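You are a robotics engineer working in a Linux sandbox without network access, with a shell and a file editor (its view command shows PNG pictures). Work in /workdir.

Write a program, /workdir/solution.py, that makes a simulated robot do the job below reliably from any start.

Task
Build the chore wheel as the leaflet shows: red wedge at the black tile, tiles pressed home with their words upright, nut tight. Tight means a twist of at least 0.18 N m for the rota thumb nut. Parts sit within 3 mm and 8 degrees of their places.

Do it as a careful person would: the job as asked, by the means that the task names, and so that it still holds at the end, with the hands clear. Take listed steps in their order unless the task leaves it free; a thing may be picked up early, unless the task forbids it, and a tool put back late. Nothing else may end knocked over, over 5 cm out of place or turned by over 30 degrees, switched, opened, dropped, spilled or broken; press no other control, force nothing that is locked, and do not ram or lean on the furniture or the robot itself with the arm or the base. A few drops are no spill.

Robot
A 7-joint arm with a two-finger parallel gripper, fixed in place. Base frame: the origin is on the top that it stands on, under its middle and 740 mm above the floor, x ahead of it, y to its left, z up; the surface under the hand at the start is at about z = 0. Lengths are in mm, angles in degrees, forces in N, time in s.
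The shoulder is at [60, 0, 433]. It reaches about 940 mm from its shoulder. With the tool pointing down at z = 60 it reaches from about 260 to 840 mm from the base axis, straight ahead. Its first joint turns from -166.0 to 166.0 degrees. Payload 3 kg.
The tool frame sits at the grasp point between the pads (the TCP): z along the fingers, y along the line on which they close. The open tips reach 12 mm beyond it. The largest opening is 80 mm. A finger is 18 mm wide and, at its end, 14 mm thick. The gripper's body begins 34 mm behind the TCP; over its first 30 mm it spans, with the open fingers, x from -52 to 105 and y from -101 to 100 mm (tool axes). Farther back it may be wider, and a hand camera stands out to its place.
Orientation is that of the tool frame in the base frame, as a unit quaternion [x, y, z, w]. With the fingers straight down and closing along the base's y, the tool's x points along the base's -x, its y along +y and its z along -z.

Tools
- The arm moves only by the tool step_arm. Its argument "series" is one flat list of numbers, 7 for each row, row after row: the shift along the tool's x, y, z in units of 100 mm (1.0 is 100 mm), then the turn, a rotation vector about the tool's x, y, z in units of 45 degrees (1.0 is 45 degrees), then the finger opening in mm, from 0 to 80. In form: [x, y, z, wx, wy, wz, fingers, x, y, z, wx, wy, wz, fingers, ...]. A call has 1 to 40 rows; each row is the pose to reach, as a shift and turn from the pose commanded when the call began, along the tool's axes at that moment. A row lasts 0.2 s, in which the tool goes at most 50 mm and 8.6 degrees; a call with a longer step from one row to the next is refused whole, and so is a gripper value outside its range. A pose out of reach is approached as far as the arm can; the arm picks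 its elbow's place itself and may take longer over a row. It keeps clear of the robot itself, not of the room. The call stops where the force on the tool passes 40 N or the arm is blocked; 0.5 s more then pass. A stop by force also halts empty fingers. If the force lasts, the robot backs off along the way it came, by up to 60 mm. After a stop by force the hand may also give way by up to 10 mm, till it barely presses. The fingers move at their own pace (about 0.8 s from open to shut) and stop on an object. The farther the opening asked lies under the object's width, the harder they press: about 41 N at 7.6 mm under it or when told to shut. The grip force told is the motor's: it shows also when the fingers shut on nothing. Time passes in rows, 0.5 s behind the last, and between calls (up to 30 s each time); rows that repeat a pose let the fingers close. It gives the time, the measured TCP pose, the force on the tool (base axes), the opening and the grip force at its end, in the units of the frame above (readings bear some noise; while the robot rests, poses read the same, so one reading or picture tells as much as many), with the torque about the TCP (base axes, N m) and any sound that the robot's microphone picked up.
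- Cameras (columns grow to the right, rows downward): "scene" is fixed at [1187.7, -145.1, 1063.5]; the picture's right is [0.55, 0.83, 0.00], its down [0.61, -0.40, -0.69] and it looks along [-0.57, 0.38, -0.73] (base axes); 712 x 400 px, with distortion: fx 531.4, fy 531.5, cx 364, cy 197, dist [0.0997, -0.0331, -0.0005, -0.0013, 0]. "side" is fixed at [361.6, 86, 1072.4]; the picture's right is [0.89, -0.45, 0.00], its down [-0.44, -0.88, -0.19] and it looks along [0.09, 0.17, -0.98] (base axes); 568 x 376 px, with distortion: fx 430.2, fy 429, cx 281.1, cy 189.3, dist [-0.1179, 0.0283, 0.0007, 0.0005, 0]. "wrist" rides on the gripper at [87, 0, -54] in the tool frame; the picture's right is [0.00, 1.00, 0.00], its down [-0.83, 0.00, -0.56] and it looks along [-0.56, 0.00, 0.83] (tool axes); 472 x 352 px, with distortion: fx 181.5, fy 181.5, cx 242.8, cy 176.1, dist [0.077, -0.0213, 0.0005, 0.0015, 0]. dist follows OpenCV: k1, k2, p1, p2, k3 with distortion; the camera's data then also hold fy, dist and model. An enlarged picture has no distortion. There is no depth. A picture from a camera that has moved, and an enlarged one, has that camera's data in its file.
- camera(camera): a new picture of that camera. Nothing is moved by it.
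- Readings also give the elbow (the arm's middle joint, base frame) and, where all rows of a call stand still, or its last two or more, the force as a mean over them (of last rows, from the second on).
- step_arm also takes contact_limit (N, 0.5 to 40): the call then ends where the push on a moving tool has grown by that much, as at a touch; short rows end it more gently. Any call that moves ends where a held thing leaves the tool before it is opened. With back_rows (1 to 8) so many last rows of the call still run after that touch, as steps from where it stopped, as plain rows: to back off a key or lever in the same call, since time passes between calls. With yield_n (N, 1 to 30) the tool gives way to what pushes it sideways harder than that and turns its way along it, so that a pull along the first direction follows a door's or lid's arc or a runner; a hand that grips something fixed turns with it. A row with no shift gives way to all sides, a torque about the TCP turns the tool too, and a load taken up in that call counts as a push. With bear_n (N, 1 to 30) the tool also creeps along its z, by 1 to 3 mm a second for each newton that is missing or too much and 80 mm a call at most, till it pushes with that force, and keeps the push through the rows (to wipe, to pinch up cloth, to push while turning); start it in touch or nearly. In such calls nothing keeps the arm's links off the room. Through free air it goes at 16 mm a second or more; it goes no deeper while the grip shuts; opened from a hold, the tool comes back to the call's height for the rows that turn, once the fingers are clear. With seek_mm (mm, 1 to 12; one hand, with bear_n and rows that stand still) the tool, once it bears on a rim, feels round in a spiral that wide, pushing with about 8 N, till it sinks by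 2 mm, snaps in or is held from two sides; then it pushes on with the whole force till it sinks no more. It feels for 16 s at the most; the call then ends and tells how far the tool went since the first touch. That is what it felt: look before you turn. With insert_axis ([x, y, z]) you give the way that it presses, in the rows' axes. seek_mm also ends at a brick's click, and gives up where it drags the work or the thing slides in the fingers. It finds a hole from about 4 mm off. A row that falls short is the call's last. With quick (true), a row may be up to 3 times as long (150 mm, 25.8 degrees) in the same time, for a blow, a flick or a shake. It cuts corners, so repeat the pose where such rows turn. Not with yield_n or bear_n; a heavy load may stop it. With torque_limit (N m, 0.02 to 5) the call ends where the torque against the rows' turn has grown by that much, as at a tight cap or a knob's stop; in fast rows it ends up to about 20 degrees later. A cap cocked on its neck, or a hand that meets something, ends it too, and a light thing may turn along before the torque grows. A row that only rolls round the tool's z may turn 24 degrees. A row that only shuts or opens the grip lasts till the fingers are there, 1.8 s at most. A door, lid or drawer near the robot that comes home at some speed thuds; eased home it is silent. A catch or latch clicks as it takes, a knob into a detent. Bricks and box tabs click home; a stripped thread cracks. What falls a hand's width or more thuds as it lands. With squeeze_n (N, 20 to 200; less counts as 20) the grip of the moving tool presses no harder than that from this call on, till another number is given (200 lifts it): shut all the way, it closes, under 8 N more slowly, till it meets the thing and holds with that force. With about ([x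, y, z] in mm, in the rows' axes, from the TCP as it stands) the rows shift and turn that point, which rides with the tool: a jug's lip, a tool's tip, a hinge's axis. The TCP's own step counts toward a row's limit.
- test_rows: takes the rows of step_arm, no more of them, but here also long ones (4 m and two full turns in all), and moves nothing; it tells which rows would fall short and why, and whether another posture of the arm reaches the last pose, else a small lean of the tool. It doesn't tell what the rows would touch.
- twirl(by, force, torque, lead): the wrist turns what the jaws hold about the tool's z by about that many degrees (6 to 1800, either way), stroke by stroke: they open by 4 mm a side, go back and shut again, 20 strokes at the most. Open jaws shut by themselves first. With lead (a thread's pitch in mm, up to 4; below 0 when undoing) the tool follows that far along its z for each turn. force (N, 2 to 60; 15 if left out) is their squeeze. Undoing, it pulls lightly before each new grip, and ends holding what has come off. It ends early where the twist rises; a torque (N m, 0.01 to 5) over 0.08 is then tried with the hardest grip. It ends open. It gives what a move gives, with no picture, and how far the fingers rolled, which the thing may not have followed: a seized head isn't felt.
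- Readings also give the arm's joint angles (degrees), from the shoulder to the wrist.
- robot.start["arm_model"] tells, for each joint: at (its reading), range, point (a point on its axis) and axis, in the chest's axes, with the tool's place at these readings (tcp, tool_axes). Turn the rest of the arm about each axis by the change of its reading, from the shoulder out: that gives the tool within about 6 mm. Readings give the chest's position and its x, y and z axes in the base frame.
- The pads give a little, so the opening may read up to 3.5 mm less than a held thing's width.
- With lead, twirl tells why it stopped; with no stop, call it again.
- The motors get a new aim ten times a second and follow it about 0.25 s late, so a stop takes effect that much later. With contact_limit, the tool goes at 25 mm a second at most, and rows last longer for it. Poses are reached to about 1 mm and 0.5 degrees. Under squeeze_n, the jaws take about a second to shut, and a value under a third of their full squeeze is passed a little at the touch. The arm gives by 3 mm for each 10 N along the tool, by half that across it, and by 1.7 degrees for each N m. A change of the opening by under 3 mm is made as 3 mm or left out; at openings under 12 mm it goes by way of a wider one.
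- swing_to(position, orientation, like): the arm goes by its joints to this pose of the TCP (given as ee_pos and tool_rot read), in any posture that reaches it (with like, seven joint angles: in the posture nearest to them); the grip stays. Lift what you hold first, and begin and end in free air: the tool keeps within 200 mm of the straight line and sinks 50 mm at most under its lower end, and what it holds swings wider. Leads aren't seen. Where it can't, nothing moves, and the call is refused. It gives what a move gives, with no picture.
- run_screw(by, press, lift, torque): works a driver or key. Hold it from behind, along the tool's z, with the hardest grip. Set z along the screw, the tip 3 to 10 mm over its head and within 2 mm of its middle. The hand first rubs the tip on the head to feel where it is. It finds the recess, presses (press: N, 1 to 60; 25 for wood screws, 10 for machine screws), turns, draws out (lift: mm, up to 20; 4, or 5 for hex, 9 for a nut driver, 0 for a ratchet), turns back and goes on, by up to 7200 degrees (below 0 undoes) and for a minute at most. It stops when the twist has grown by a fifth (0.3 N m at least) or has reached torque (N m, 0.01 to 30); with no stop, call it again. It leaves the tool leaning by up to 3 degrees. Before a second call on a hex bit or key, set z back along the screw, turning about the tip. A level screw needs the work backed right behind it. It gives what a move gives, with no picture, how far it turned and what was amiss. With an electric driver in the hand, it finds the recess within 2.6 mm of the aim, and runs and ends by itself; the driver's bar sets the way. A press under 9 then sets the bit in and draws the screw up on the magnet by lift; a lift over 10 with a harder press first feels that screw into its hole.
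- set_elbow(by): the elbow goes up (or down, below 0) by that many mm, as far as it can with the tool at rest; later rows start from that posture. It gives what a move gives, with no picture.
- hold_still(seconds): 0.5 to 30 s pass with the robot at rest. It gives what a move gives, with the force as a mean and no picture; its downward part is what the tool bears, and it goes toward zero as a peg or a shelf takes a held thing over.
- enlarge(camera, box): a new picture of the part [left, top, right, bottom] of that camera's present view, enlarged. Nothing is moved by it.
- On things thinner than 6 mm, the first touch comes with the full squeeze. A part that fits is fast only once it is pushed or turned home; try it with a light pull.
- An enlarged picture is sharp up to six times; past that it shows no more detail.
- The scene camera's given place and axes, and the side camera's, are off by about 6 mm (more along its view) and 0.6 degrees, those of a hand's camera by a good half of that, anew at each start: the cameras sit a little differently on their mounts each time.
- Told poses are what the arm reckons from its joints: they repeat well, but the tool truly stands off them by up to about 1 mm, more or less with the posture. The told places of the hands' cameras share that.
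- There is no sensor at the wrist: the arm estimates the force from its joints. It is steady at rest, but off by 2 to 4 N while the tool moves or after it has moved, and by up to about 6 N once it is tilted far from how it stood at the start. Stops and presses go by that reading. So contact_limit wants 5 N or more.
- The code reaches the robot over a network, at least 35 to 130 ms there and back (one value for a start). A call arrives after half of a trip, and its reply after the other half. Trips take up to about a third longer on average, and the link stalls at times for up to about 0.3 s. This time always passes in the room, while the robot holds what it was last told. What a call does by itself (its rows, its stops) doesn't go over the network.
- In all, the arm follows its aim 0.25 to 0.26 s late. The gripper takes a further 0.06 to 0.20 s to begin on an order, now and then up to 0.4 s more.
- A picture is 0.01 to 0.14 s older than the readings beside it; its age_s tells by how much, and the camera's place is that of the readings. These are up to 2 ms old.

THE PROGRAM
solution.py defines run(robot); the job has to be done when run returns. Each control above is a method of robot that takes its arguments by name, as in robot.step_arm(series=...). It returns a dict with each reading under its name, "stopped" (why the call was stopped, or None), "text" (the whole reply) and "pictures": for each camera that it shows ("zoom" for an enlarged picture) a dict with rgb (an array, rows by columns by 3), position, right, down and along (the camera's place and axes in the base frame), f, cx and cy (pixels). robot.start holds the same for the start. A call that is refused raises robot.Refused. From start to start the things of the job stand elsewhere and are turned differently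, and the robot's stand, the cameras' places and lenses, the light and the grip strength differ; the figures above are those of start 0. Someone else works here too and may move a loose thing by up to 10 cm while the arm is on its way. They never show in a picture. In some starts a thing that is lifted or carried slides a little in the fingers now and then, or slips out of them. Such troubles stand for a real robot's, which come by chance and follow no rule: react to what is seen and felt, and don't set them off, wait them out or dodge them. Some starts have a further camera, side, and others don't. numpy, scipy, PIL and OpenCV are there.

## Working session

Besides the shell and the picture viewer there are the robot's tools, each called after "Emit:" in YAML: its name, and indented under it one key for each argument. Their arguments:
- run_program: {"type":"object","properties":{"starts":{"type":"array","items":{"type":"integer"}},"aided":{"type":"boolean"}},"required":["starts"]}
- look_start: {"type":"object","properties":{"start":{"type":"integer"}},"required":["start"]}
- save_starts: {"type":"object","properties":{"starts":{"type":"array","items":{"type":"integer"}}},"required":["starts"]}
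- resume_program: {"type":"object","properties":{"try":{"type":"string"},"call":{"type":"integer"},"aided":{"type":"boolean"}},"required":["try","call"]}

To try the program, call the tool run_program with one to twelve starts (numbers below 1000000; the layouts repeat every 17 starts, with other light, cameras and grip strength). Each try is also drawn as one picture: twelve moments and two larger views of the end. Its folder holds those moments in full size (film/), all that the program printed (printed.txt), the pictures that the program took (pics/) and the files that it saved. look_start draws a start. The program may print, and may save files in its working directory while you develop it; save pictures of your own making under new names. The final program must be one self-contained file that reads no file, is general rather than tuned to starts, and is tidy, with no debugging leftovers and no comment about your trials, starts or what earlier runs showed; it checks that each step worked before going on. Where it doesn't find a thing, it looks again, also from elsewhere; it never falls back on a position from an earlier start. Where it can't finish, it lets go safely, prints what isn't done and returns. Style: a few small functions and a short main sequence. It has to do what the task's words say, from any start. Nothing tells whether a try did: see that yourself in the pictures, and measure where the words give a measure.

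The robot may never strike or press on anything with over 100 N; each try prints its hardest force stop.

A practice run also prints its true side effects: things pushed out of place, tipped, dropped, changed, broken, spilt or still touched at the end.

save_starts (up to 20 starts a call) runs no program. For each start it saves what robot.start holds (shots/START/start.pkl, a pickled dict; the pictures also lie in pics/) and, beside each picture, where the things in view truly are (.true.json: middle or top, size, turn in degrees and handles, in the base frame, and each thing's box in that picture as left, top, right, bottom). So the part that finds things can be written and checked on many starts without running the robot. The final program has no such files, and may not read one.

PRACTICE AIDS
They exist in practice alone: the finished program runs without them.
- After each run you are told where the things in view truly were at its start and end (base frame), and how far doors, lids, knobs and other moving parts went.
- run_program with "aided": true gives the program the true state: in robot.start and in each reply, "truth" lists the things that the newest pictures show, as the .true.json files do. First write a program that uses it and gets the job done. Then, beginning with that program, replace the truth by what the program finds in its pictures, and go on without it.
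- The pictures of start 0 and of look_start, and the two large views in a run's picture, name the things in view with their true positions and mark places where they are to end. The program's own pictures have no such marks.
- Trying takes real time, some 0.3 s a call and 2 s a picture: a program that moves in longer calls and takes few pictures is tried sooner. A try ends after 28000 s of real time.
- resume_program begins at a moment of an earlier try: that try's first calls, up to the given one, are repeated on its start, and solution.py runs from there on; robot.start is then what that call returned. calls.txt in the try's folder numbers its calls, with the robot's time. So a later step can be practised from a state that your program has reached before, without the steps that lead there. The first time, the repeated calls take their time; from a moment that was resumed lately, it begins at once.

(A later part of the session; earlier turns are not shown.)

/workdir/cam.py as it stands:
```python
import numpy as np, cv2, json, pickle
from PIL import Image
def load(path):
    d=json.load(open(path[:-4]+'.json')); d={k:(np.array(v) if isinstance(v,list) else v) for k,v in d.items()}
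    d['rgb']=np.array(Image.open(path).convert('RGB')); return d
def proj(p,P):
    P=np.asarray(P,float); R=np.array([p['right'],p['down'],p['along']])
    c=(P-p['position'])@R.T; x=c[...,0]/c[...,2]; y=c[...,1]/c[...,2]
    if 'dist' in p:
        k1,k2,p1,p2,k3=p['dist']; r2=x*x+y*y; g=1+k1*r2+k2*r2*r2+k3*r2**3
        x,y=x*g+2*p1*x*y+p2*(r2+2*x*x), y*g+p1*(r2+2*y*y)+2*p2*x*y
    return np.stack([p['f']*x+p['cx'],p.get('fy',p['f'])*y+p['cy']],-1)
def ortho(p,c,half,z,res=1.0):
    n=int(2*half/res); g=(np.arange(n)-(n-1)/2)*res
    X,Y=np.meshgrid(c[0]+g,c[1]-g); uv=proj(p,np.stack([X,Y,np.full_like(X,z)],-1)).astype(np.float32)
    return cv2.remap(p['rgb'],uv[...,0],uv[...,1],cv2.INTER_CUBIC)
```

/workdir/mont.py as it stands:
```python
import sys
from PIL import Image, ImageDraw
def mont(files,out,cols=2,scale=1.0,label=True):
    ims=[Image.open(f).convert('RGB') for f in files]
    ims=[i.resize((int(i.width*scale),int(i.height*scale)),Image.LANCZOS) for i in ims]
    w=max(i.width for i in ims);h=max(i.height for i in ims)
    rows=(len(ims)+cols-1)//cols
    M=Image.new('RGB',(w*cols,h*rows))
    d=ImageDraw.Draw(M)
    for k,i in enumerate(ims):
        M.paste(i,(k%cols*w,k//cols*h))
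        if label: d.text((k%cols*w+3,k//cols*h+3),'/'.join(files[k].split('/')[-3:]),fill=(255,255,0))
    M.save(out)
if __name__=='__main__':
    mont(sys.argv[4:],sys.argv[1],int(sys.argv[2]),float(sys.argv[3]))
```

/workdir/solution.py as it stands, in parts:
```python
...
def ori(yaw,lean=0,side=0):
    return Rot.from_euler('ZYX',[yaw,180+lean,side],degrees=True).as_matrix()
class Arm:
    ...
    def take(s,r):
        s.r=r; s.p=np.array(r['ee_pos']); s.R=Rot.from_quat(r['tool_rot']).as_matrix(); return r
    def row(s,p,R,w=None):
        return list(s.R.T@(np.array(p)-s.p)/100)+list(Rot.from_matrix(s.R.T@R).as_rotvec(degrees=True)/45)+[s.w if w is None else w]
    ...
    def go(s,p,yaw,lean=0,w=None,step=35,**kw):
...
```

View /workdir/pics/a.png

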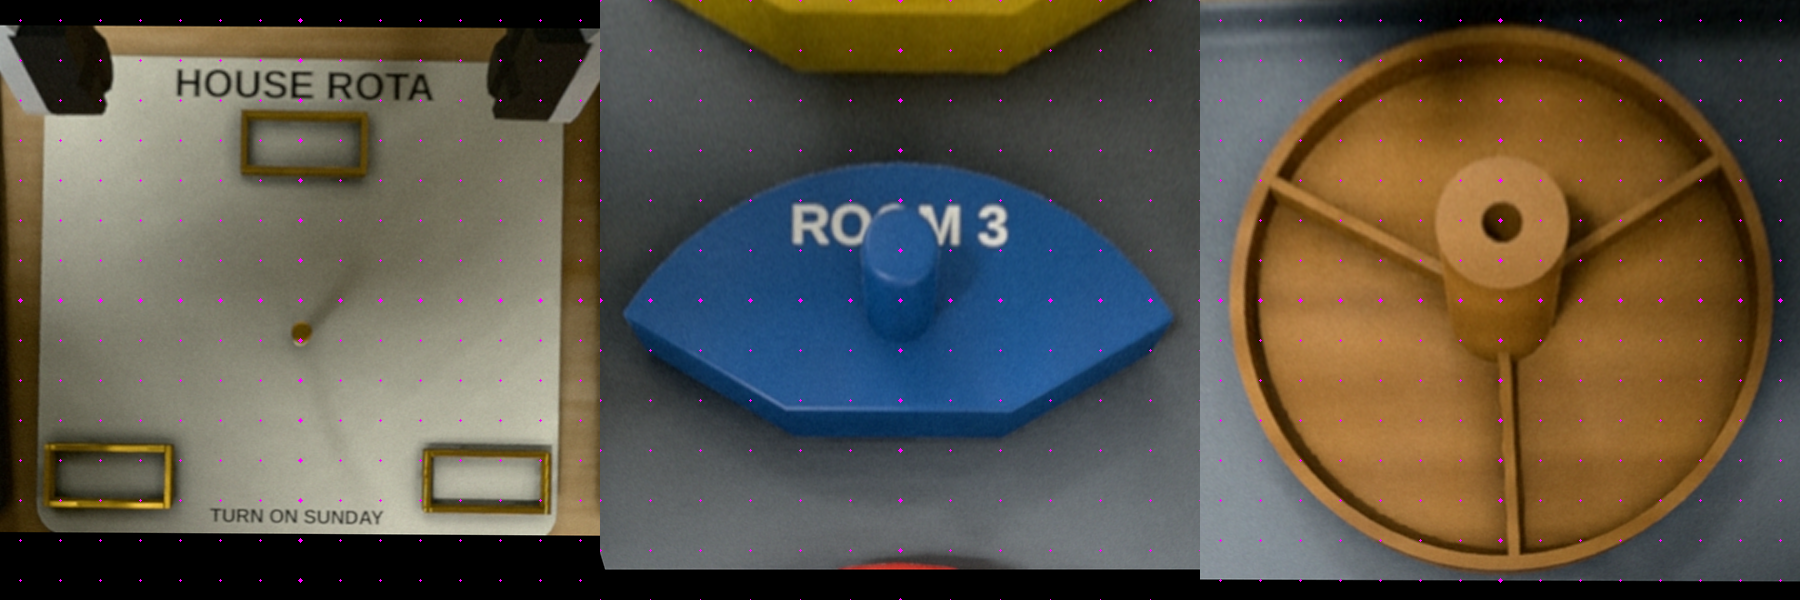

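```bash
cd /workdir; cat > fitdev.py <<'E'
import numpy as np, cv2, pickle
from scipy.spatial.transform import Rotation as Rot
from PIL import Image
np.set_printoptions(precision=2,suppress=True,linewidth=200)
def frame(p=(0,0,0),R=np.eye(3)):
    T=np.eye(4); T[:3,:3]=R; T[:3,3]=p; return T
def se3(x): return frame(x[:3],Rot.from_rotvec(x[3:6],degrees=True).as_matrix())
def apply(T,P): return P@T[:3,:3].T+T[:3,3]
def circle(r,c=(0,0),n=48):
    a=np.arange(n)*2*np.pi/n; return np.c_[np.cos(a),np.sin(a)]*r+c
def rect(w,h,c=(0,0)): return np.array([[1,-1],[1,1],[-1,1],[-1,-1]])*[w/2,h/2]+c
def rrect(w,h,r,c):
    out=[]
    for k,s in enumerate([(1,1),(-1,1),(-1,-1),(1,-1)]):
        a=np.radians(90*k+np.linspace(0,90,4)); out.append(np.c_[np.cos(a),np.sin(a)]*r+np.array(s)*[w/2-r,h/2-r]+c)
    return np.vstack(out)
class Model:
    def __init__(s,counts=None): s.E=[]; s.S=[]; s.counts=counts; s.rec=[]
    def n(s,L,step):
        k=max(1,int(round(L/step))) if s.counts is None else s.counts[len(s.rec)]
        s.rec.append(k); return k
    def edge(s,a,b,n1,n2,step,kind):
        L=np.linalg.norm(b-a); k=s.n(L,step)
        for t in (np.arange(k)+.5)/k: s.E.append(np.r_[a+(b-a)*t,(b-a)/L,n1,n2,kind])
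    def prism(s,poly,z0,z1,step=3,hole=False,crease=True,bottom=True,upright=True,top=True):
        q=np.roll(poly,-1,0); d=q-poly; N=np.c_[d[:,1],-d[:,0],0*d[:,0]]; N/=np.linalg.norm(N,axis=1)[:,None]
        if hole: N=-N
        else: s.S.append((np.vstack([N,[0,0,1],[0,0,-1]]),np.r_[(N[:,:2]*poly).sum(1),z1,-z0]))
        for i in range(len(poly)):
            if top: s.edge(np.r_[poly[i],z1],np.r_[q[i],z1],N[i],[0,0,1],step,crease)
            if bottom: s.edge(np.r_[poly[i],z0],np.r_[q[i],z0],N[i],[0,0,-1],step,0)
            if upright and not hole: s.edge(np.r_[poly[i],z0],np.r_[poly[i],z1],N[i],N[i-1],step,0)
        return s
    def done(s):
        E=np.array(s.E); s.P,s.T,s.n1,s.n2,s.crease=E[:,:3],E[:,3:6],E[:,6:9],E[:,9:12],E[:,12]>0; return s
    def visible(s,eye):
        v=eye-s.P; f1=(v*s.n1).sum(1)>0; f2=(v*s.n2).sum(1)>0
        ok=(f1^f2)|(f1&f2&s.crease); idx=np.flatnonzero(ok)
        for A,b in s.S: idx=idx[~blocked(s.P[idx],eye,A,b-.3)]
        return idx
def blocked(P,eye,A,b):
    g=b-P@A.T; d=(eye-P)@A.T; t=g/np.where(np.abs(d)<1e-9,1e-9,d)
    return np.maximum(np.where(d<0,t,0).max(1),0)<np.minimum(np.where(d>=0,t,1).min(1),1)
class View:
    def __init__(s,p):
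        s.p=p; s.T=frame(p['position'],np.array([p['right'],p['down'],p['along']]).T); s.rgb=p['rgb']
        im=cv2.GaussianBlur(np.sqrt(p['rgb'].astype(np.float32)+4)*16,(0,0),1.0)
        s.g=[cv2.Sobel(im,cv2.CV_32F,1,0)/8,cv2.Sobel(im,cv2.CV_32F,0,1)/8]
    def pix(s,c):
        p=s.p; x=c[...,0]/c[...,2]; y=c[...,1]/c[...,2]
        if 'dist' in p:
            k1,k2,p1,p2,k3=p['dist']; r2=x*x+y*y; g=1+k1*r2+k2*r2*r2+k3*r2**3
            x,y=x*g+2*p1*x*y+p2*(r2+2*x*x), y*g+p1*(r2+2*y*y)+2*p2*x*y
        return np.stack([p['f']*x+p['cx'],p.get('fy',p['f'])*y+p['cy']],-1)
    def search(s,m,C,reach):
        idx=m.visible(np.linalg.inv(C)[:3,3]); c=apply(C,m.P[idx]); u=s.pix(c); h,w=s.rgb.shape[:2]
        ok=(c[:,2]>10)&(u[:,0]>5)&(u[:,0]<w-5)&(u[:,1]>5)&(u[:,1]<h-5)&(np.hypot(c[:,0],c[:,1])<1.7*c[:,2])
        vv=c[:,1]/c[:,2]; ok&=~((vv>.28)&(np.abs(c[:,0]/c[:,2])>.33))
        idx,c,u=idx[ok],c[ok],u[ok]
        if not len(idx): return idx,u,u,np.zeros(0),np.zeros(0)
        t=s.pix(c+m.T[idx]@C[:3,:3].T*.1)-u; n=np.c_[t[:,1],-t[:,0]]/np.linalg.norm(t,axis=1)[:,None]
        ppm=s.p['f']/np.linalg.norm(c,axis=1); sig=np.maximum(reach*ppm,1.5)
        L=int(min(2*sig.max(),60))+2; k=np.arange(-L,L+1)
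        q=(u[:,None]+k[None,:,None]*n[:,None]).astype(np.float32)
        e=np.linalg.norm(sum(cv2.remap(s.g[i],q[...,0],q[...,1],cv2.INTER_LINEAR)*n[:,None,i,None] for i in (0,1)),axis=2)
        pk=(e[:,1:-1]>=e[:,:-2])&(e[:,1:-1]>e[:,2:]); sc=pk*e[:,1:-1]**2/(e[:,1:-1]**2+36)*np.exp(-.5*(k[1:-1]/sig[:,None])**2)
        j=sc.argmax(1)+1; r=np.arange(len(j)); a,b,cc=e[r,j-1],e[r,j],e[r,j+1]
        off=k[j]+np.clip(.5*(a-cc)/(a-2*b+cc-1e-9),-.5,.5)
        return idx,u+n*off[:,None],n,sc[r,j-1],ppm
def fit(views,build,x,prior,reaches=(4,3,2,1.2,.8,.5,.4,.4)):
    x=np.array(x,float); x0=x.copy(); prior=np.array(prior,float)
    for reach in reaches:
        m,Cs=build(x); found=[v.search(m,C,reach) for v,C in zip(views,Cs)]
        def res(x):
            m,Cs=build(x)
            return np.concatenate([((v.pix(apply(C,m.P[f[0]]))-f[1])*f[2]).sum(1)/np.sqrt((f[4]*.15)**2+.3**2) for v,C,f in zip(views,Cs,found)])
        w0=np.concatenate([f[3] for f in found]); r=res(x)
        J=np.array([(res(x+d*1e-3)-r)*1e3 for d in np.eye(len(x))]).T; dx=0*x
        for it in range(6):
            w=w0/(1+((r+J@dx)/max(reach*2.5,1))**2)
            H=J.T@(J*w[:,None])+np.diag(1/prior**2); dx=-np.linalg.solve(H,J.T@(w*r)+(x-x0)/prior**2)
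        x+=dx
    return x,np.sqrt(np.diag(np.linalg.inv(H))),np.sqrt((w*r*r).sum()/w.sum()),w0.mean()
def draw(v,m,C,s=2):
    im=cv2.resize(v.rgb,None,fx=s,fy=s,interpolation=cv2.INTER_CUBIC); idx=v.search(m,C,.4)[0]
    for u in v.pix(apply(C,m.P[idx])): cv2.circle(im,tuple(np.round((u+.5)*s-.5).astype(int).tolist()),1,(255,0,255),-1)
    return im
def M(ims,cols,f):
    ims=list(ims)
    while len(ims)%cols: ims.append(ims[0]*0)
    h=min(i.shape[0] for i in ims);w=min(i.shape[1] for i in ims)
    Image.fromarray(np.vstack([np.hstack([i[:h,:w] for i in ims[k:k+cols]]) for k in range(0,len(ims),cols)])).save(f)
E
cat > t6.py <<'E'
from fitdev import *
out,T=pickle.load(open('runs/006_start4/shots.pkl','rb'))
def board(d,counts=None):
    oy,th,s1,s2x,s2y,iw,ih,ow,oh,sh,sr,st,W,H=d
    m=Model(counts); m.prism(rrect(W,H,14,(0,oy)),0,th,8,crease=False,upright=False)
    for c in [(0,s1),(s2x,s2y),(-s2x,s2y)]:
        c=np.array(c)
        for w,h,o in [(ow,(oh-ih)/2,(0,(oh+ih)/4)),(ow,(oh-ih)/2,(0,-(oh+ih)/4)),((ow-iw)/2,oh,((ow+iw)/4,0)),((ow-iw)/2,oh,(-(ow+iw)/4,0))]:
            m.prism(rect(w,h,c+o),th,th+sh,top=False,bottom=False,upright=False)
        S=m.S[:]; m.prism(rect(ow,oh,c),th,th+sh,crease=False,upright=False); m.S=S
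        m.prism(rect(iw,ih,c),th,th+sh,crease=False,hole=True)
    m.prism(circle(sr,n=24),th,st-1,2,crease=False,top=False); m.prism(circle(sr-1,n=12),th,st,2,crease=False,bottom=False,upright=False)
    return m.done()
d0=[19,16,96,95,-71,57,25,63,31,5,4,82,264,244]; cnt=board(d0).rec
sel=[o for o in out if o['tag'] in('boardz','stud','sock')]
V=[View(o['pic']) for o in sel]
cache={}
def build(x):
    k=tuple(x[10:])
    if k not in cache: cache.clear(); cache[k]=board(x[10:],cnt)
    B=se3([x[0],x[1],x[2],0,0,x[3]]); return cache[k],[np.linalg.inv(v.T@se3(x[4:10]))@B for v in V]
x=np.r_[392,291,0,-1,np.zeros(6),d0]
x,sd,rms,q=fit(V,build,x,[9,9,3,3,5,5,5,.5,.5,.5]+[1e-3]*14,(5,4,3,2)); print(x,rms,q)
x,sd,rms,q=fit(V,build,x,[9,9,3,3,5,5,5,.5,.5,.5]+[2]*14,(2,1.5,1,1,.7,.5,.4,.4)); print(x,sd,rms,q,sep='\n')
m,Cs=build(x); pickle.dump(x,open('x4.pkl','wb'))
M([draw(V[i],m,Cs[i],1.3) for i in [8,9,14,15,18,21]],3,'pics/a.png')
for v,C,o in zip(V,Cs,sel):
    B=se3([x[0],x[1],x[2],0,0,x[3]]); Ci=np.linalg.inv(v.T@se3(x[4:10]))
    y,sd,rms,q=fit([v],lambda y:(m,[Ci@B@se3([y[0],y[1],y[2],0,0,y[3]])]),[0]*4,[2,2,2,1],(1,.5,.4,.4)); print(o['tag'],y,sd,round(rms,2),round(q,2))
E
time python3 t6.py
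```

```text
[392.3  289.79   1.87  -0.74   0.45  -2.39  -5.06  -0.27  -0.17  -0.23  19.    16.    96.    95.   -71.    57.    25.    63.    31.     5.     4.    82.   264.   244.  ] 2.4923982320776363 0.847210247731001
[392.24 289.04   2.23  -0.71   0.27  -1.7   -5.2   -0.14  -0.11  -0.26  19.8   15.79  97.04  94.1  -70.15  57.34  25.62  62.11  29.95   5.77   3.67  80.18 263.39 243.09]
[0.01 0.01 0.15 0.01 0.03 0.04 0.04 0.01 0.01 0.01 0.02 0.15 0.02 0.02 0.02 0.04 0.03 0.04 0.03 0.04 0.01 0.16 0.06 0.05]
0.828177249500698
0.7663860850279438
boardz [0.07 0.01 0.01 0.02] [0.03 0.02 0.04 0.01] 0.6 0.84
stud [-0.31  0.16  0.03 -0.33] [0.09 0.04 0.25 0.12] 0.9 0.71
boardz [-0.11  0.13 -0.09 -0.03] [0.03 0.02 0.05 0.01] 0.67 0.82
stud [-0.29 -0.57  1.53 -0.04] [0.03 0.1  0.23 0.14] 0.64 0.63
boardz [-0.18 -0.28 -0.06  0.08] [0.03 0.02 0.04 0.01] 0.75 0.83
stud [ 0.11  0.    1.99 -0.16] [0.08 0.03 0.17 0.1 ] 0.73 0.74
boardz [-0.18  0.16  0.37  0.04] [0.02 0.02 0.04 0.01] 0.72 0.87
stud [-0.5   0.94  2.75  0.13] [0.12 0.25 0.74 1.  ] 0.64 0.84
boardz [0.32 0.01 0.12 0.02] [0.03 0.02 0.04 0.01] 0.71 0.82
stud [ 0.16  0.15 -0.37  0.1 ] [0.03 0.06 1.91 1.  ] 0.83 0.78
boardz [ 0.09 -0.05  0.09  0.07] [0.04 0.02 0.04 0.02] 0.63 0.86
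stud [-0.26 -0.    0.27 -0.09] [0.11 0.03 0.14 0.06] 0.69 0.79
boardz [ 0.53 -0.01  0.04  0.04] [0.04 0.02 0.05 0.02] 0.72 0.82
stud [0.83 0.03 0.07 0.1 ] [0.13 0.07 0.16 0.1 ] 0.7 0.76
boardz [-0.08  0.08 -0.48 -0.01] [0.03 0.04 0.05 0.02] 0.72 0.79
stud [-0.07 -0.78  0.15  0.05] [0.04 0.17 0.14 0.03] 0.65 0.81
boardz [ 0.37 -0.1  -0.17 -0.02] [0.05 0.04 0.05 0.03] 0.78 0.84
stud [-0.28 -0.45  0.35 -0.11] [0.24 0.17 0.2  0.07] 0.59 0.83
sock [ 0.45  0.17 -0.18  0.01] [0.13 0.08 0.09 0.08] 0.48 0.88
sock [-0.31  0.35  0.63  0.06] [0.13 0.02 0.11 0.06] 0.59 0.83
sock [0.2  0.06 0.23 0.02] [0.11 0.15 0.09 0.08] 0.7 0.79
sock [-0.64  0.37  0.5   0.01] [0.12 0.11 0.09 0.07] 0.63 0.78
sock [-0.48 -0.08  0.    0.04] [0.08 0.15 0.09 0.07] 0.48 0.86
sock [-0.94  0.39  0.2   0.05] [0.12 0.12 0.09 0.07] 0.57 0.82
real	0m6.696s
user	0m7.775s
sys	0m0.188s
```

View /workdir/pics/a.png

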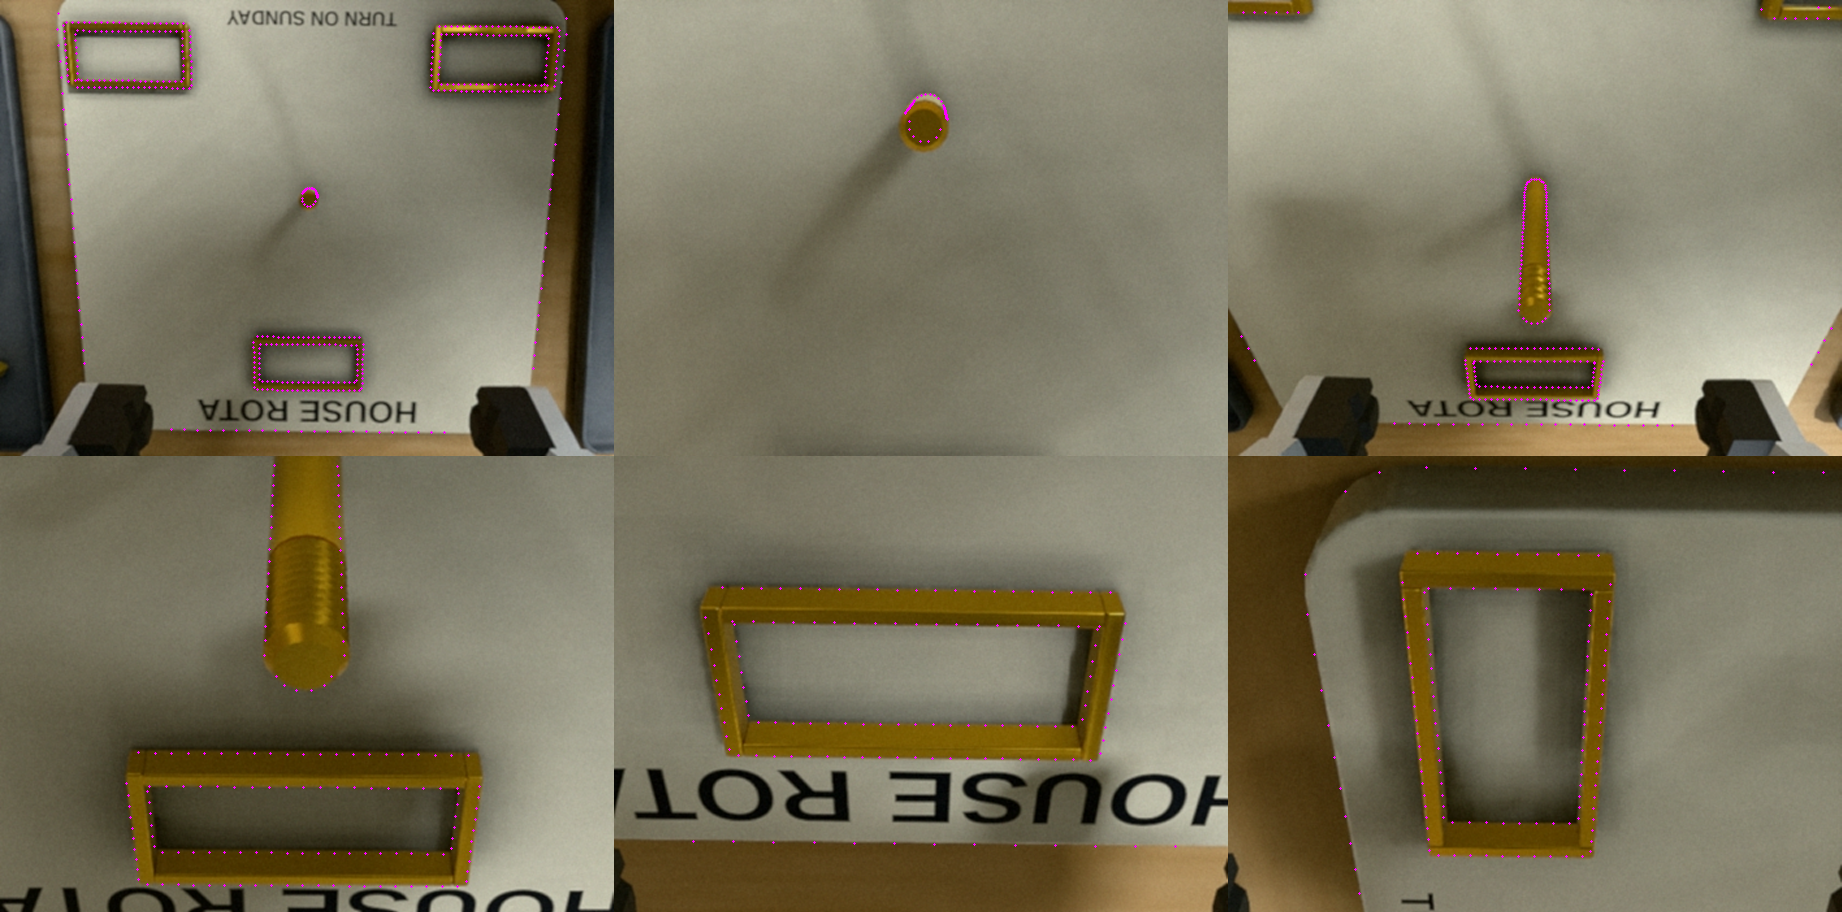

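```bash
cd /workdir; cat > t7.py <<'E'
from fitdev import *
out,T=pickle.load(open('runs/006_start4/shots.pkl','rb')); X=se3(pickle.load(open('x4.pkl','rb'))[4:10])
def wedge(d,counts=None):
    R,g,yi,th,ky,kr,kt=d   # origin: wheel centre
    # side lines at +-60 deg from +y, offset g inward
    a=np.radians(30)+np.arcsin(g/R); ang=np.linspace(a,np.pi-a,13)
    xi=(yi-g/np.cos(np.radians(30)))/np.tan(np.radians(30))
    m=Model(counts); m.prism(np.vstack([np.c_[np.cos(ang),np.sin(ang)]*R,[[-xi,yi],[xi,yi]]]),0,th,3,upright=False)
    m.prism(circle(kr,(0,ky),20),th,kt,2)
    return m.done()
def disc(d,counts=None):
    R,Ri,fl,rim,rw,rh,hr,ht,ho=d
    m=Model(counts); m.prism(circle(R),0,rim,5,upright=False); m.S=[]
    m.prism(circle(Ri),fl,rim,5,hole=True)
    for a in (270,30,150):
        c,s=np.cos(np.radians(a)),np.sin(np.radians(a)); m.prism(rect(52,rw,(40,0))@[[c,s],[-s,c]],fl,rh,3,upright=False)
    m.prism(circle(hr,n=24),fl,ht,3); m.prism(circle(ho,n=16),0,ht,3,hole=True,bottom=False)
    return m.done()
def ring(d,counts=None):
    m=Model(counts); m.prism(circle(d[0],n=36),0,d[1],3); m.prism(circle(d[2],n=16),0,d[1],3,hole=True,bottom=False); return m.done()
def tile(d,counts=None):
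    return Model(counts).prism(rect(d[0],d[1]),0,d[2],2).done()
ims=[]
for name,f,d0,off,pr in [('blue room wedge',wedge,[65,2,15,9,40,7,26],40,[1]*7),('rota disc',disc,[70,66,6,14,3,14,14,38,4.5],0,[2]*9),('nylon spacer',ring,[20,10,4.5],0,[1,.01,1]),('hub cap',ring,[21.5,26,4.5],0,[1,.01,1]),('purple bath tile',tile,[56,24,18],0,[1]*3),('black bins tile',tile,[56,24,18],0,[1]*3)]:
    V=[View(o['pic']) for o in out if o['tag']==name]; cnt=f(d0).rec; t=T[name]; cache={}
    def build(x):
        k=tuple(x[4+3*len(V):])
        if k not in cache: cache.clear(); cache[k]=f(k,cnt)
        return cache[k],[np.linalg.inv(v.T@X)@se3([*(x[:3]+x[4+3*i:7+3*i]),0,0,x[3]]) for i,v in enumerate(V)]
    x=np.r_[t['centre'][0],t['centre'][1]-off,4,t['yaw'],np.zeros(3*len(V)),d0]
    x,sd,rms,q=fit(V,build,x,[3,3,.01,3]+[.03]*3*len(V)+[1e-3]*len(d0),(3,2,2))
    x,sd,rms,q=fit(V,build,x,[3,3,.01,3]+[.05]*3*len(V)+pr,(2,1.5,1,1,.7,.5,.4,.4)); print(name,t['centre'],x[:4+3*len(V)],'\n  ',x[4+3*len(V):],sd[4+3*len(V):],rms,q)
    m,Cs=build(x); ims+=[draw(v,m,C,1.3) for v,C in zip(V,Cs)][:2 if f in(wedge,disc) else 1]
M(ims[:6],3,'pics/a.png')
E
time python3 t7.py
```

```text
blue room wedge [635.0, 320.0, 17.0] [634.79 279.55   4.06  -0.08  -0.03   0.12   0.24  -0.03   0.08   0.24   0.05  -0.2    0.14] 
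   [65.48  1.38 14.76  9.93 40.19  7.58 26.97] [0.12 0.13 0.15 0.06 0.16 0.05 0.14] 0.6241738192387823 0.6322811654221372
rota disc [108.0, 361.0, 23.0] [108.41 360.07   3.91   3.09  -0.52   0.03  -0.27   0.15  -0.09  -0.18   0.37   0.06  -0.38] 
   [70.01 66.22  5.66 11.53  3.01 11.05 14.09 38.6   4.19] [0.03 0.03 0.09 0.08 0.03 0.08 0.02 0.08 0.04] 0.5856539617491484 0.7736791397980676
nylon spacer [183.0, 237.0, 9.0] [ 182.91  237.23    4.   -177.01   -0.14   -0.22    0.04    0.14    0.22    0.  ] 
   [20.18 10.    4.36] [0.02 0.01 0.03] 0.3249882573407705 0.9733873122319122
hub cap [47.0, 230.0, 17.0] [  46.98  230.49    4.   -177.     -0.1    -0.04   -0.01    0.1     0.04   -0.01] 
   [21.48 26.    4.46] [0.02 0.01 0.03] 0.5662632315229625 0.887251831489207
purple bath tile [745.0, 320.0, 13.0] [744.84 318.77   4.01  89.91   0.08  -0.09   0.03  -0.08   0.09   0.04] 
   [56.06 24.18 17.88] [0.07 0.04 0.06] 0.4661074810649199 0.7343841452092266
black bins tile [745.0, 234.0, 13.0] [744.84 232.61   3.98  89.83   0.02   0.05  -0.1   -0.02  -0.05  -0.11] 
   [55.89 24.03 17.49] [0.06 0.05 0.07] 0.4760346366424661 0.665033244201046
real	0m4.020s
user	0m4.125s
sys	0m0.079s
```

View /workdir/pics/a.png

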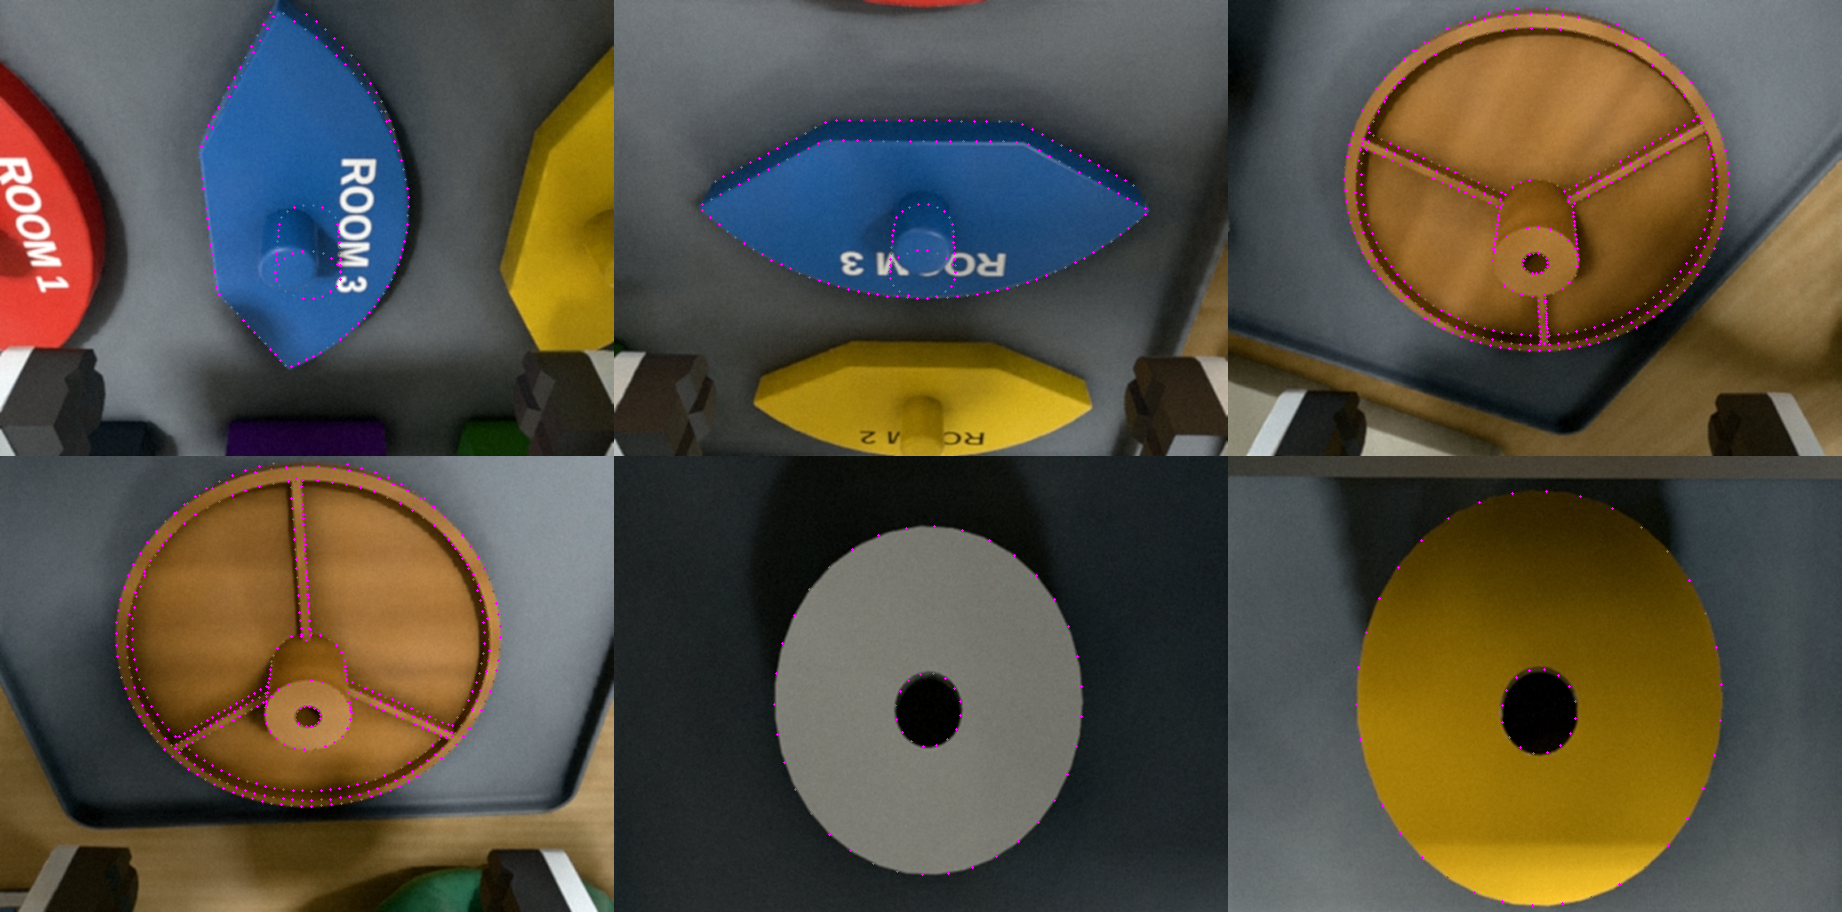

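```bash
cd /workdir; sed -i 's/\[65,2,15,9,40,7,26\]/[65.4,1.5,15,10,36.5,7,26]/' t7.py; sed -i 's/,(3,2,2))/,(1,1))/; s/(2,1.5,1,1,.7,.5,.4,.4)/(1,1,.7,.5,.4,.4)/' t7.py; python3 t7.py | head -4
cat base.txt > solution.py; cat >> solution.py <<'E'
def run(robot):
    a=Arm(robot); rng=np.random.default_rng(0)
    def err(p,R): return np.r_[a.p-p,Rot.from_matrix(a.R@R.T).as_rotvec(degrees=True)]
    for k in range(5):
        p=np.array([400,200,150])+rng.uniform(-40,40,3); yaw=rng.uniform(0,90); R=ori(yaw)
        a.go(p,yaw); print('arrive',err(p,R))
        a.take(robot.hold_still(seconds=.5)); print(' still',err(p,R))
        for i in range(4):
            a.take(robot.step_arm(series=a.row(p,R))); print('  fix',err(p,R),a.r['force'])
        q=p-[0,0,10]
        a.take(robot.step_arm(series=sum([a.row(p+(q-p)*t,R) for t in (.25,.5,.75,1)],[]),contact_limit=6)); print('  down',err(q,R),a.r['force'],a.r['stopped'])
        q=p-[0,0,60]
        a.take(robot.step_arm(series=sum([a.row(p+(q-p)*t,R) for t in (.25,.5,.75,1)],[]),contact_limit=6)); print('  down',err(q,R),a.r['force'],a.r['stopped'])
    for w in (80,60,40,14,0):
        a.w=w; a.take(robot.step_arm(series=[0]*6+[w])); print(a.r['width'],a.r['clock']); robot.enlarge(camera='wrist',box=[110,150,370,344])
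E
```

```text
blue room wedge [635.0, 320.0, 17.0] [634.8  279.46   4.02  -0.06   0.04   0.12   0.16  -0.04   0.13   0.12   0.    -0.24  -0.02] 
   [65.6   1.46 14.86  9.99 35.49  6.58 25.91] [0.12 0.13 0.15 0.06 0.15 0.03 0.1 ] 0.6268500677873634 0.6944451011305233
rota disc [108.0, 361.0, 23.0] [108.42 360.37   3.99   3.13  -0.13  -0.03   0.     0.13   0.05   0.07   0.01  -0.02  -0.15] 
   [70.35 66.55  4.52 10.45  2.97 15.64 14.16 37.65  4.22] [0.03 0.03 0.08 0.08 0.05 0.1  0.02 0.08 0.04] 0.5989942857914308 0.7207892540343197
```

Emit:
run_program:
  starts: [4]
  aided: true

```text
start 4: the program ran to its end; ended at 57 s after 50 calls; force stops 0; side effects: none; picture: runs/007_start4/film.png
truly, at the start (base frame, mm): rota board middle [392.0, 310.0, 41.0], turned -1.0 degrees; nylon spacer middle [183.0, 237.0, 9.0], turned -177.0 degrees; rota disc middle [108.0, 361.0, 23.0], turned 3.0 degrees; hub cap middle [47.0, 230.0, 17.0], turned -177.0 degrees; red room wedge middle [635.0, 239.0, 17.0], turned 0.0 degrees; yellow room wedge middle [635.0, 401.0, 17.0], turned 0.0 degrees; blue room wedge middle [635.0, 320.0, 17.0], turned 0.0 degrees; rota thumb nut middle [115.0, 234.0, 12.0], turned -177.0 degrees; black bins tile middle [745.0, 234.0, 13.0], turned 90.0 degrees; green floors tile middle [745.0, 406.0, 13.0], turned 90.0 degrees; purple bath tile middle [745.0, 320.0, 13.0], turned 90.0 degrees; chore wheel leaflet middle [438.0, 614.0, 133.0], turned 2.0 degrees; grey piece tray middle [675.0, 320.0, 6.0], turned 0.0 degrees; grey disc tray middle [110.0, 316.0, 6.0], turned 3.0 degrees; blue network plug middle [718.0, 497.0, 7.0], turned -157.0 degrees
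truly, at the end (base frame, mm): rota board middle [392.0, 310.0, 41.0], turned -1.0 degrees; nylon spacer middle [183.0, 237.0, 9.0], turned -177.0 degrees; rota disc middle [108.0, 361.0, 23.0], turned 3.0 degrees; hub cap middle [47.0, 230.0, 17.0], turned -177.0 degrees; red room wedge middle [635.0, 239.0, 17.0], turned 0.0 degrees; yellow room wedge middle [635.0, 401.0, 17.0], turned 0.0 degrees; blue room wedge middle [635.0, 320.0, 17.0], turned 0.0 degrees; rota thumb nut middle [115.0, 234.0, 12.0], turned -177.0 degrees; black bins tile middle [745.0, 234.0, 13.0], turned 90.0 degrees; green floors tile middle [745.0, 406.0, 13.0], turned 90.0 degrees; purple bath tile middle [745.0, 320.0, 13.0], turned 90.0 degrees; grey piece tray middle [675.0, 320.0, 6.0], turned 0.0 degrees; grey disc tray middle [110.0, 316.0, 6.0], turned 3.0 degrees; chore wheel leaflet middle [438.0, 614.0, 133.0], turned 2.0 degrees; blue network plug middle [718.0, 497.0, 7.0], turned -157.0 degrees; blue network plug middle [758.0, 497.0, 7.0], turned 29.0 degrees
arrive [-0.76 -0.28  0.32 -0.11 -0.    0.23]
 still [-0.56  0.02  0.72 -0.23 -0.    0.23]
  fix [ 0.64  0.32 -0.38  0.34  0.12 -0.11] [-0.9, 0.0, 0.7]
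  fix [-0.16 -0.68 -0.68  0.   -0.34 -0.11] [-0.7, 0.3, 0.8]
  fix [ 0.84  0.42  0.32 -0.24  0.46 -0.11] [-0.8, -0.1, 0.6]
  fix [-0.96 -0.38  0.32  0.   -0.34 -0.11] [-0.7, -0.7, 1.1]
  down [0.24 0.12 0.22 0.34 0.12 0.35] [-0.8, 0.1, 0.8] None
  down [ 0.04 -0.18 -0.28 -0.46 -0.01 -0.11] [0.6, -0.8, 0.1] None
arrive [ 0.04 -0.32  0.37  0.1   0.06  0.1 ]
 still [-0.16 -0.32  0.17  0.06 -0.1   0.1 ]
  fix [-0.16 -0.32  0.17  0.06 -0.1   0.1 ] [-0.6, -0.3, -0.7]
  fix [ 0.44  0.38  0.27  0.06 -0.1   0.1 ] [-0.8, -0.5, -1.0]
  fix [-0.06 -0.42 -0.83  0.06 -0.1   0.1 ] [-0.8, -0.4, -0.6]
  fix [ 0.44  0.48  0.17 -0.28  0.23 -0.4 ] [-0.8, -0.5, -0.6]
  down [-0.56 -0.32  0.07  0.06 -0.1   0.01] [-1.1, 0.3, 0.0] None
  down [-0.26  0.58  0.07  0.06 -0.1   0.01] [0.5, 0.4, 0.0] None
arrive [ 0.21 -0.11  0.03  0.23  0.34 -0.13]
 still [ 0.51 -0.01  0.03  0.23  0.34  0.1 ]
  fix [ 0.31  0.39  0.03 -0.11 -0.11  0.1 ] [-1.1, -0.3, 0.0]
  fix [-0.19 -0.61  0.03 -0.11 -0.11  0.1 ] [-0.9, -0.2, 0.0]
  fix [ 0.31  0.19 -0.07  0.11  0.23 -0.48] [-0.6, 0.2, 0.3]
  fix [-0.19 -0.71 -0.07  0.11  0.23  0.21] [-0.2, 0.7, 0.2]
  down [-0.09  0.19 -0.07 -0.23 -0.23  0.21] [-0.1, -0.9, 0.6] None
  down [ 0.21 -0.01  0.43 -0.    0.11 -0.25] [-0.4, -0.4, 1.4] None
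arrive [-0.59  0.01 -0.17  0.24 -0.08  0.06]
 still [-0.39  0.11  0.03  0.13 -0.1  -0.18]
  fix [-0.39  0.01 -0.07  0.13 -0.1   0.4 ] [0.3, 0.3, 0.4]
  fix [ 0.31 -0.19 -0.17 -0.26  0.2  -0.18] [0.4, 0.3, 0.0]
  fix [ 0.21  0.21 -0.17  0.13 -0.1  -0.18] [0.2, 0.1, -0.3]
  fix [ 0.21  0.31 -0.17  0.13 -0.1  -0.18] [0.2, 0.3, -0.3]
  down [-0.49 -0.19  0.33 -0.26  0.2   0.4 ] [0.0, 0.4, 0.0] None
  down [ 0.31  0.01  0.43  0.13 -0.1  -0.07] [-0.2, -0.8, -0.4] None
arrive [ 0.15  0.18 -0.18 -0.22 -0.07  0.13]
 still [-0.15 -0.02 -0.48 -0.11 -0.04  0.02]
  fix [-0.05  0.28  0.62 -0.07 -0.15  0.02] [-0.6, -0.5, -0.2]
  fix [ 0.45 -0.22 -0.28  0.14  0.29  0.02] [0.2, -0.3, 0.1]
  fix [ 0.35  0.08 -0.18 -0.07 -0.15  0.02] [-0.4, 0.1, 0.2]
  fix [-1.25 -0.32 -0.18 -0.11 -0.04  0.02] [-0.7, 0.2, 0.6]
  down [ 0.65  0.18  0.12 -0.11 -0.04  0.02] [0.2, 0.3, 0.3] None
  down [ 0.65 -0.02  0.42  0.25  0.33  0.02] [-0.6, 0.2, 0.0] None
79.9 52.3
60.1 53.4
40.0 54.7
14.0 56.0
0.0 57.1
```

```bash
cd /workdir; d=$(ls -d runs/* | tail -1); head -22 $d/printed.txt; python3 mont.py pics/b.png 3 1.2 $(ls $d/pics/*zoom.png)
```

```text
arrive [-0.76 -0.28  0.32 -0.11 -0.    0.23]
 still [-0.56  0.02  0.72 -0.23 -0.    0.23]
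  fix [ 0.64  0.32 -0.38  0.34  0.12 -0.11] [-0.9, 0.0, 0.7]
  fix [-0.16 -0.68 -0.68  0.   -0.34 -0.11] [-0.7, 0.3, 0.8]
  fix [ 0.84  0.42  0.32 -0.24  0.46 -0.11] [-0.8, -0.1, 0.6]
  fix [-0.96 -0.38  0.32  0.   -0.34 -0.11] [-0.7, -0.7, 1.1]
  down [0.24 0.12 0.22 0.34 0.12 0.35] [-0.8, 0.1, 0.8] None
  down [ 0.04 -0.18 -0.28 -0.46 -0.01 -0.11] [0.6, -0.8, 0.1] None
arrive [ 0.04 -0.32  0.37  0.1   0.06  0.1 ]
 still [-0.16 -0.32  0.17  0.06 -0.1   0.1 ]
  fix [-0.16 -0.32  0.17  0.06 -0.1   0.1 ] [-0.6, -0.3, -0.7]
  fix [ 0.44  0.38  0.27  0.06 -0.1   0.1 ] [-0.8, -0.5, -1.0]
  fix [-0.06 -0.42 -0.83  0.06 -0.1   0.1 ] [-0.8, -0.4, -0.6]
  fix [ 0.44  0.48  0.17 -0.28  0.23 -0.4 ] [-0.8, -0.5, -0.6]
  down [-0.56 -0.32  0.07  0.06 -0.1   0.01] [-1.1, 0.3, 0.0] None
  down [-0.26  0.58  0.07  0.06 -0.1   0.01] [0.5, 0.4, 0.0] None
arrive [ 0.21 -0.11  0.03  0.23  0.34 -0.13]
 still [ 0.51 -0.01  0.03  0.23  0.34  0.1 ]
  fix [ 0.31  0.39  0.03 -0.11 -0.11  0.1 ] [-1.1, -0.3, 0.0]
  fix [-0.19 -0.61  0.03 -0.11 -0.11  0.1 ] [-0.9, -0.2, 0.0]
  fix [ 0.31  0.19 -0.07  0.11  0.23 -0.48] [-0.6, 0.2, 0.3]
  fix [-0.19 -0.71 -0.07  0.11  0.23  0.21] [-0.2, 0.7, 0.2]
```

View /workdir/pics/b.png

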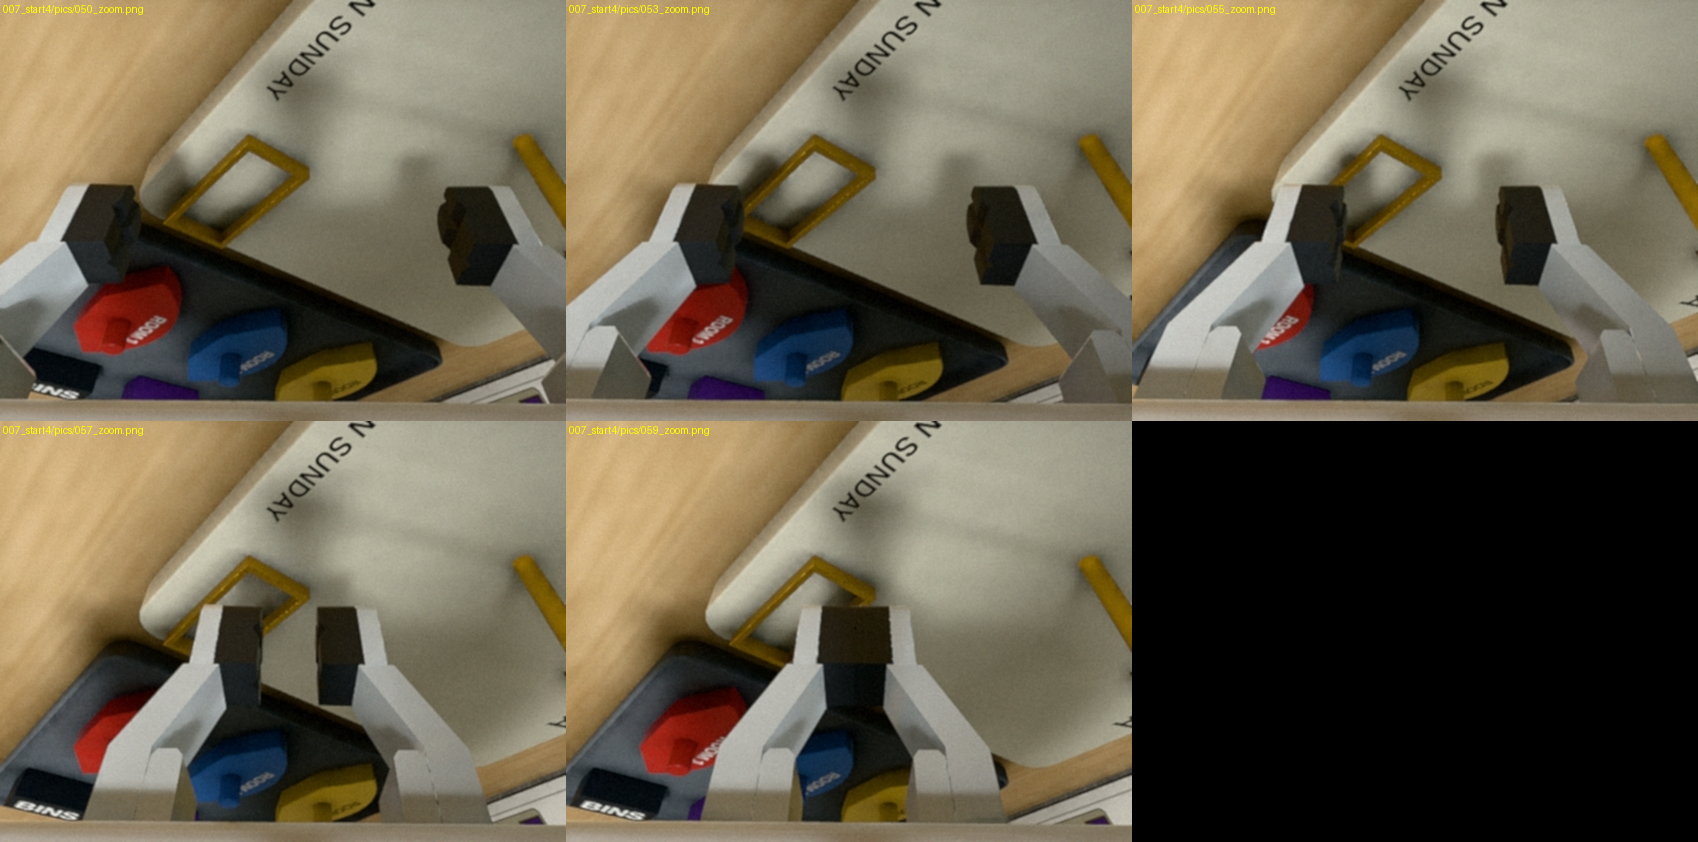

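```bash
cd /workdir; cat > t8.py <<'E'
from fitdev import *
from cam import load
out,T=pickle.load(open('runs/006_start4/shots.pkl','rb')); X=se3(pickle.load(open('x4.pkl','rb'))[4:10])
Ms=[np.linalg.inv(frame(o['p'],o['R']))@View(o['pic']).T for o in out]
Mt=np.mean(Ms,0); print(Mt,np.std(Ms,0)); Mt=Mt@X; print(Mt)
ims=[]
for f in ['057','050']:
    v=View(load(f'runs/007_start4/pics/{f}_zoom.png'))
    Y,Z=np.meshgrid(np.arange(-400,400)*.15,-np.arange(-150,350)*.15); P=np.stack([Y*0+9,Y,Z],-1)
    uv=v.pix(apply(np.linalg.inv(Mt),P)).astype(np.float32); im=cv2.remap(v.rgb,uv[...,0],uv[...,1],cv2.INTER_CUBIC)
    for y in range(-60,61,5):
        for z in range(-50,21,5): cv2.circle(im,(int(400+y/.15),int(150-z/.15)),2 if y==0 or z==0 else 1,(255,0,255),-1)
    ims.append(im)
M(ims,2,'pics/a.png')
E
python3 t8.py
```

```text
[[ -0.    -0.83  -0.56  86.74]
 [  1.    -0.    -0.     0.46]
 [  0.    -0.56   0.83 -52.55]
 [  0.     0.     0.     1.  ]] [[0.   0.   0.   0.65]
 [0.   0.   0.   0.52]
 [0.   0.   0.   0.27]
 [0.   0.   0.   0.  ]]
[[  0.    -0.83  -0.56  91.08]
 [  1.     0.    -0.     0.74]
 [  0.    -0.56   0.83 -55.9 ]
 [  0.     0.     0.     1.  ]]
```

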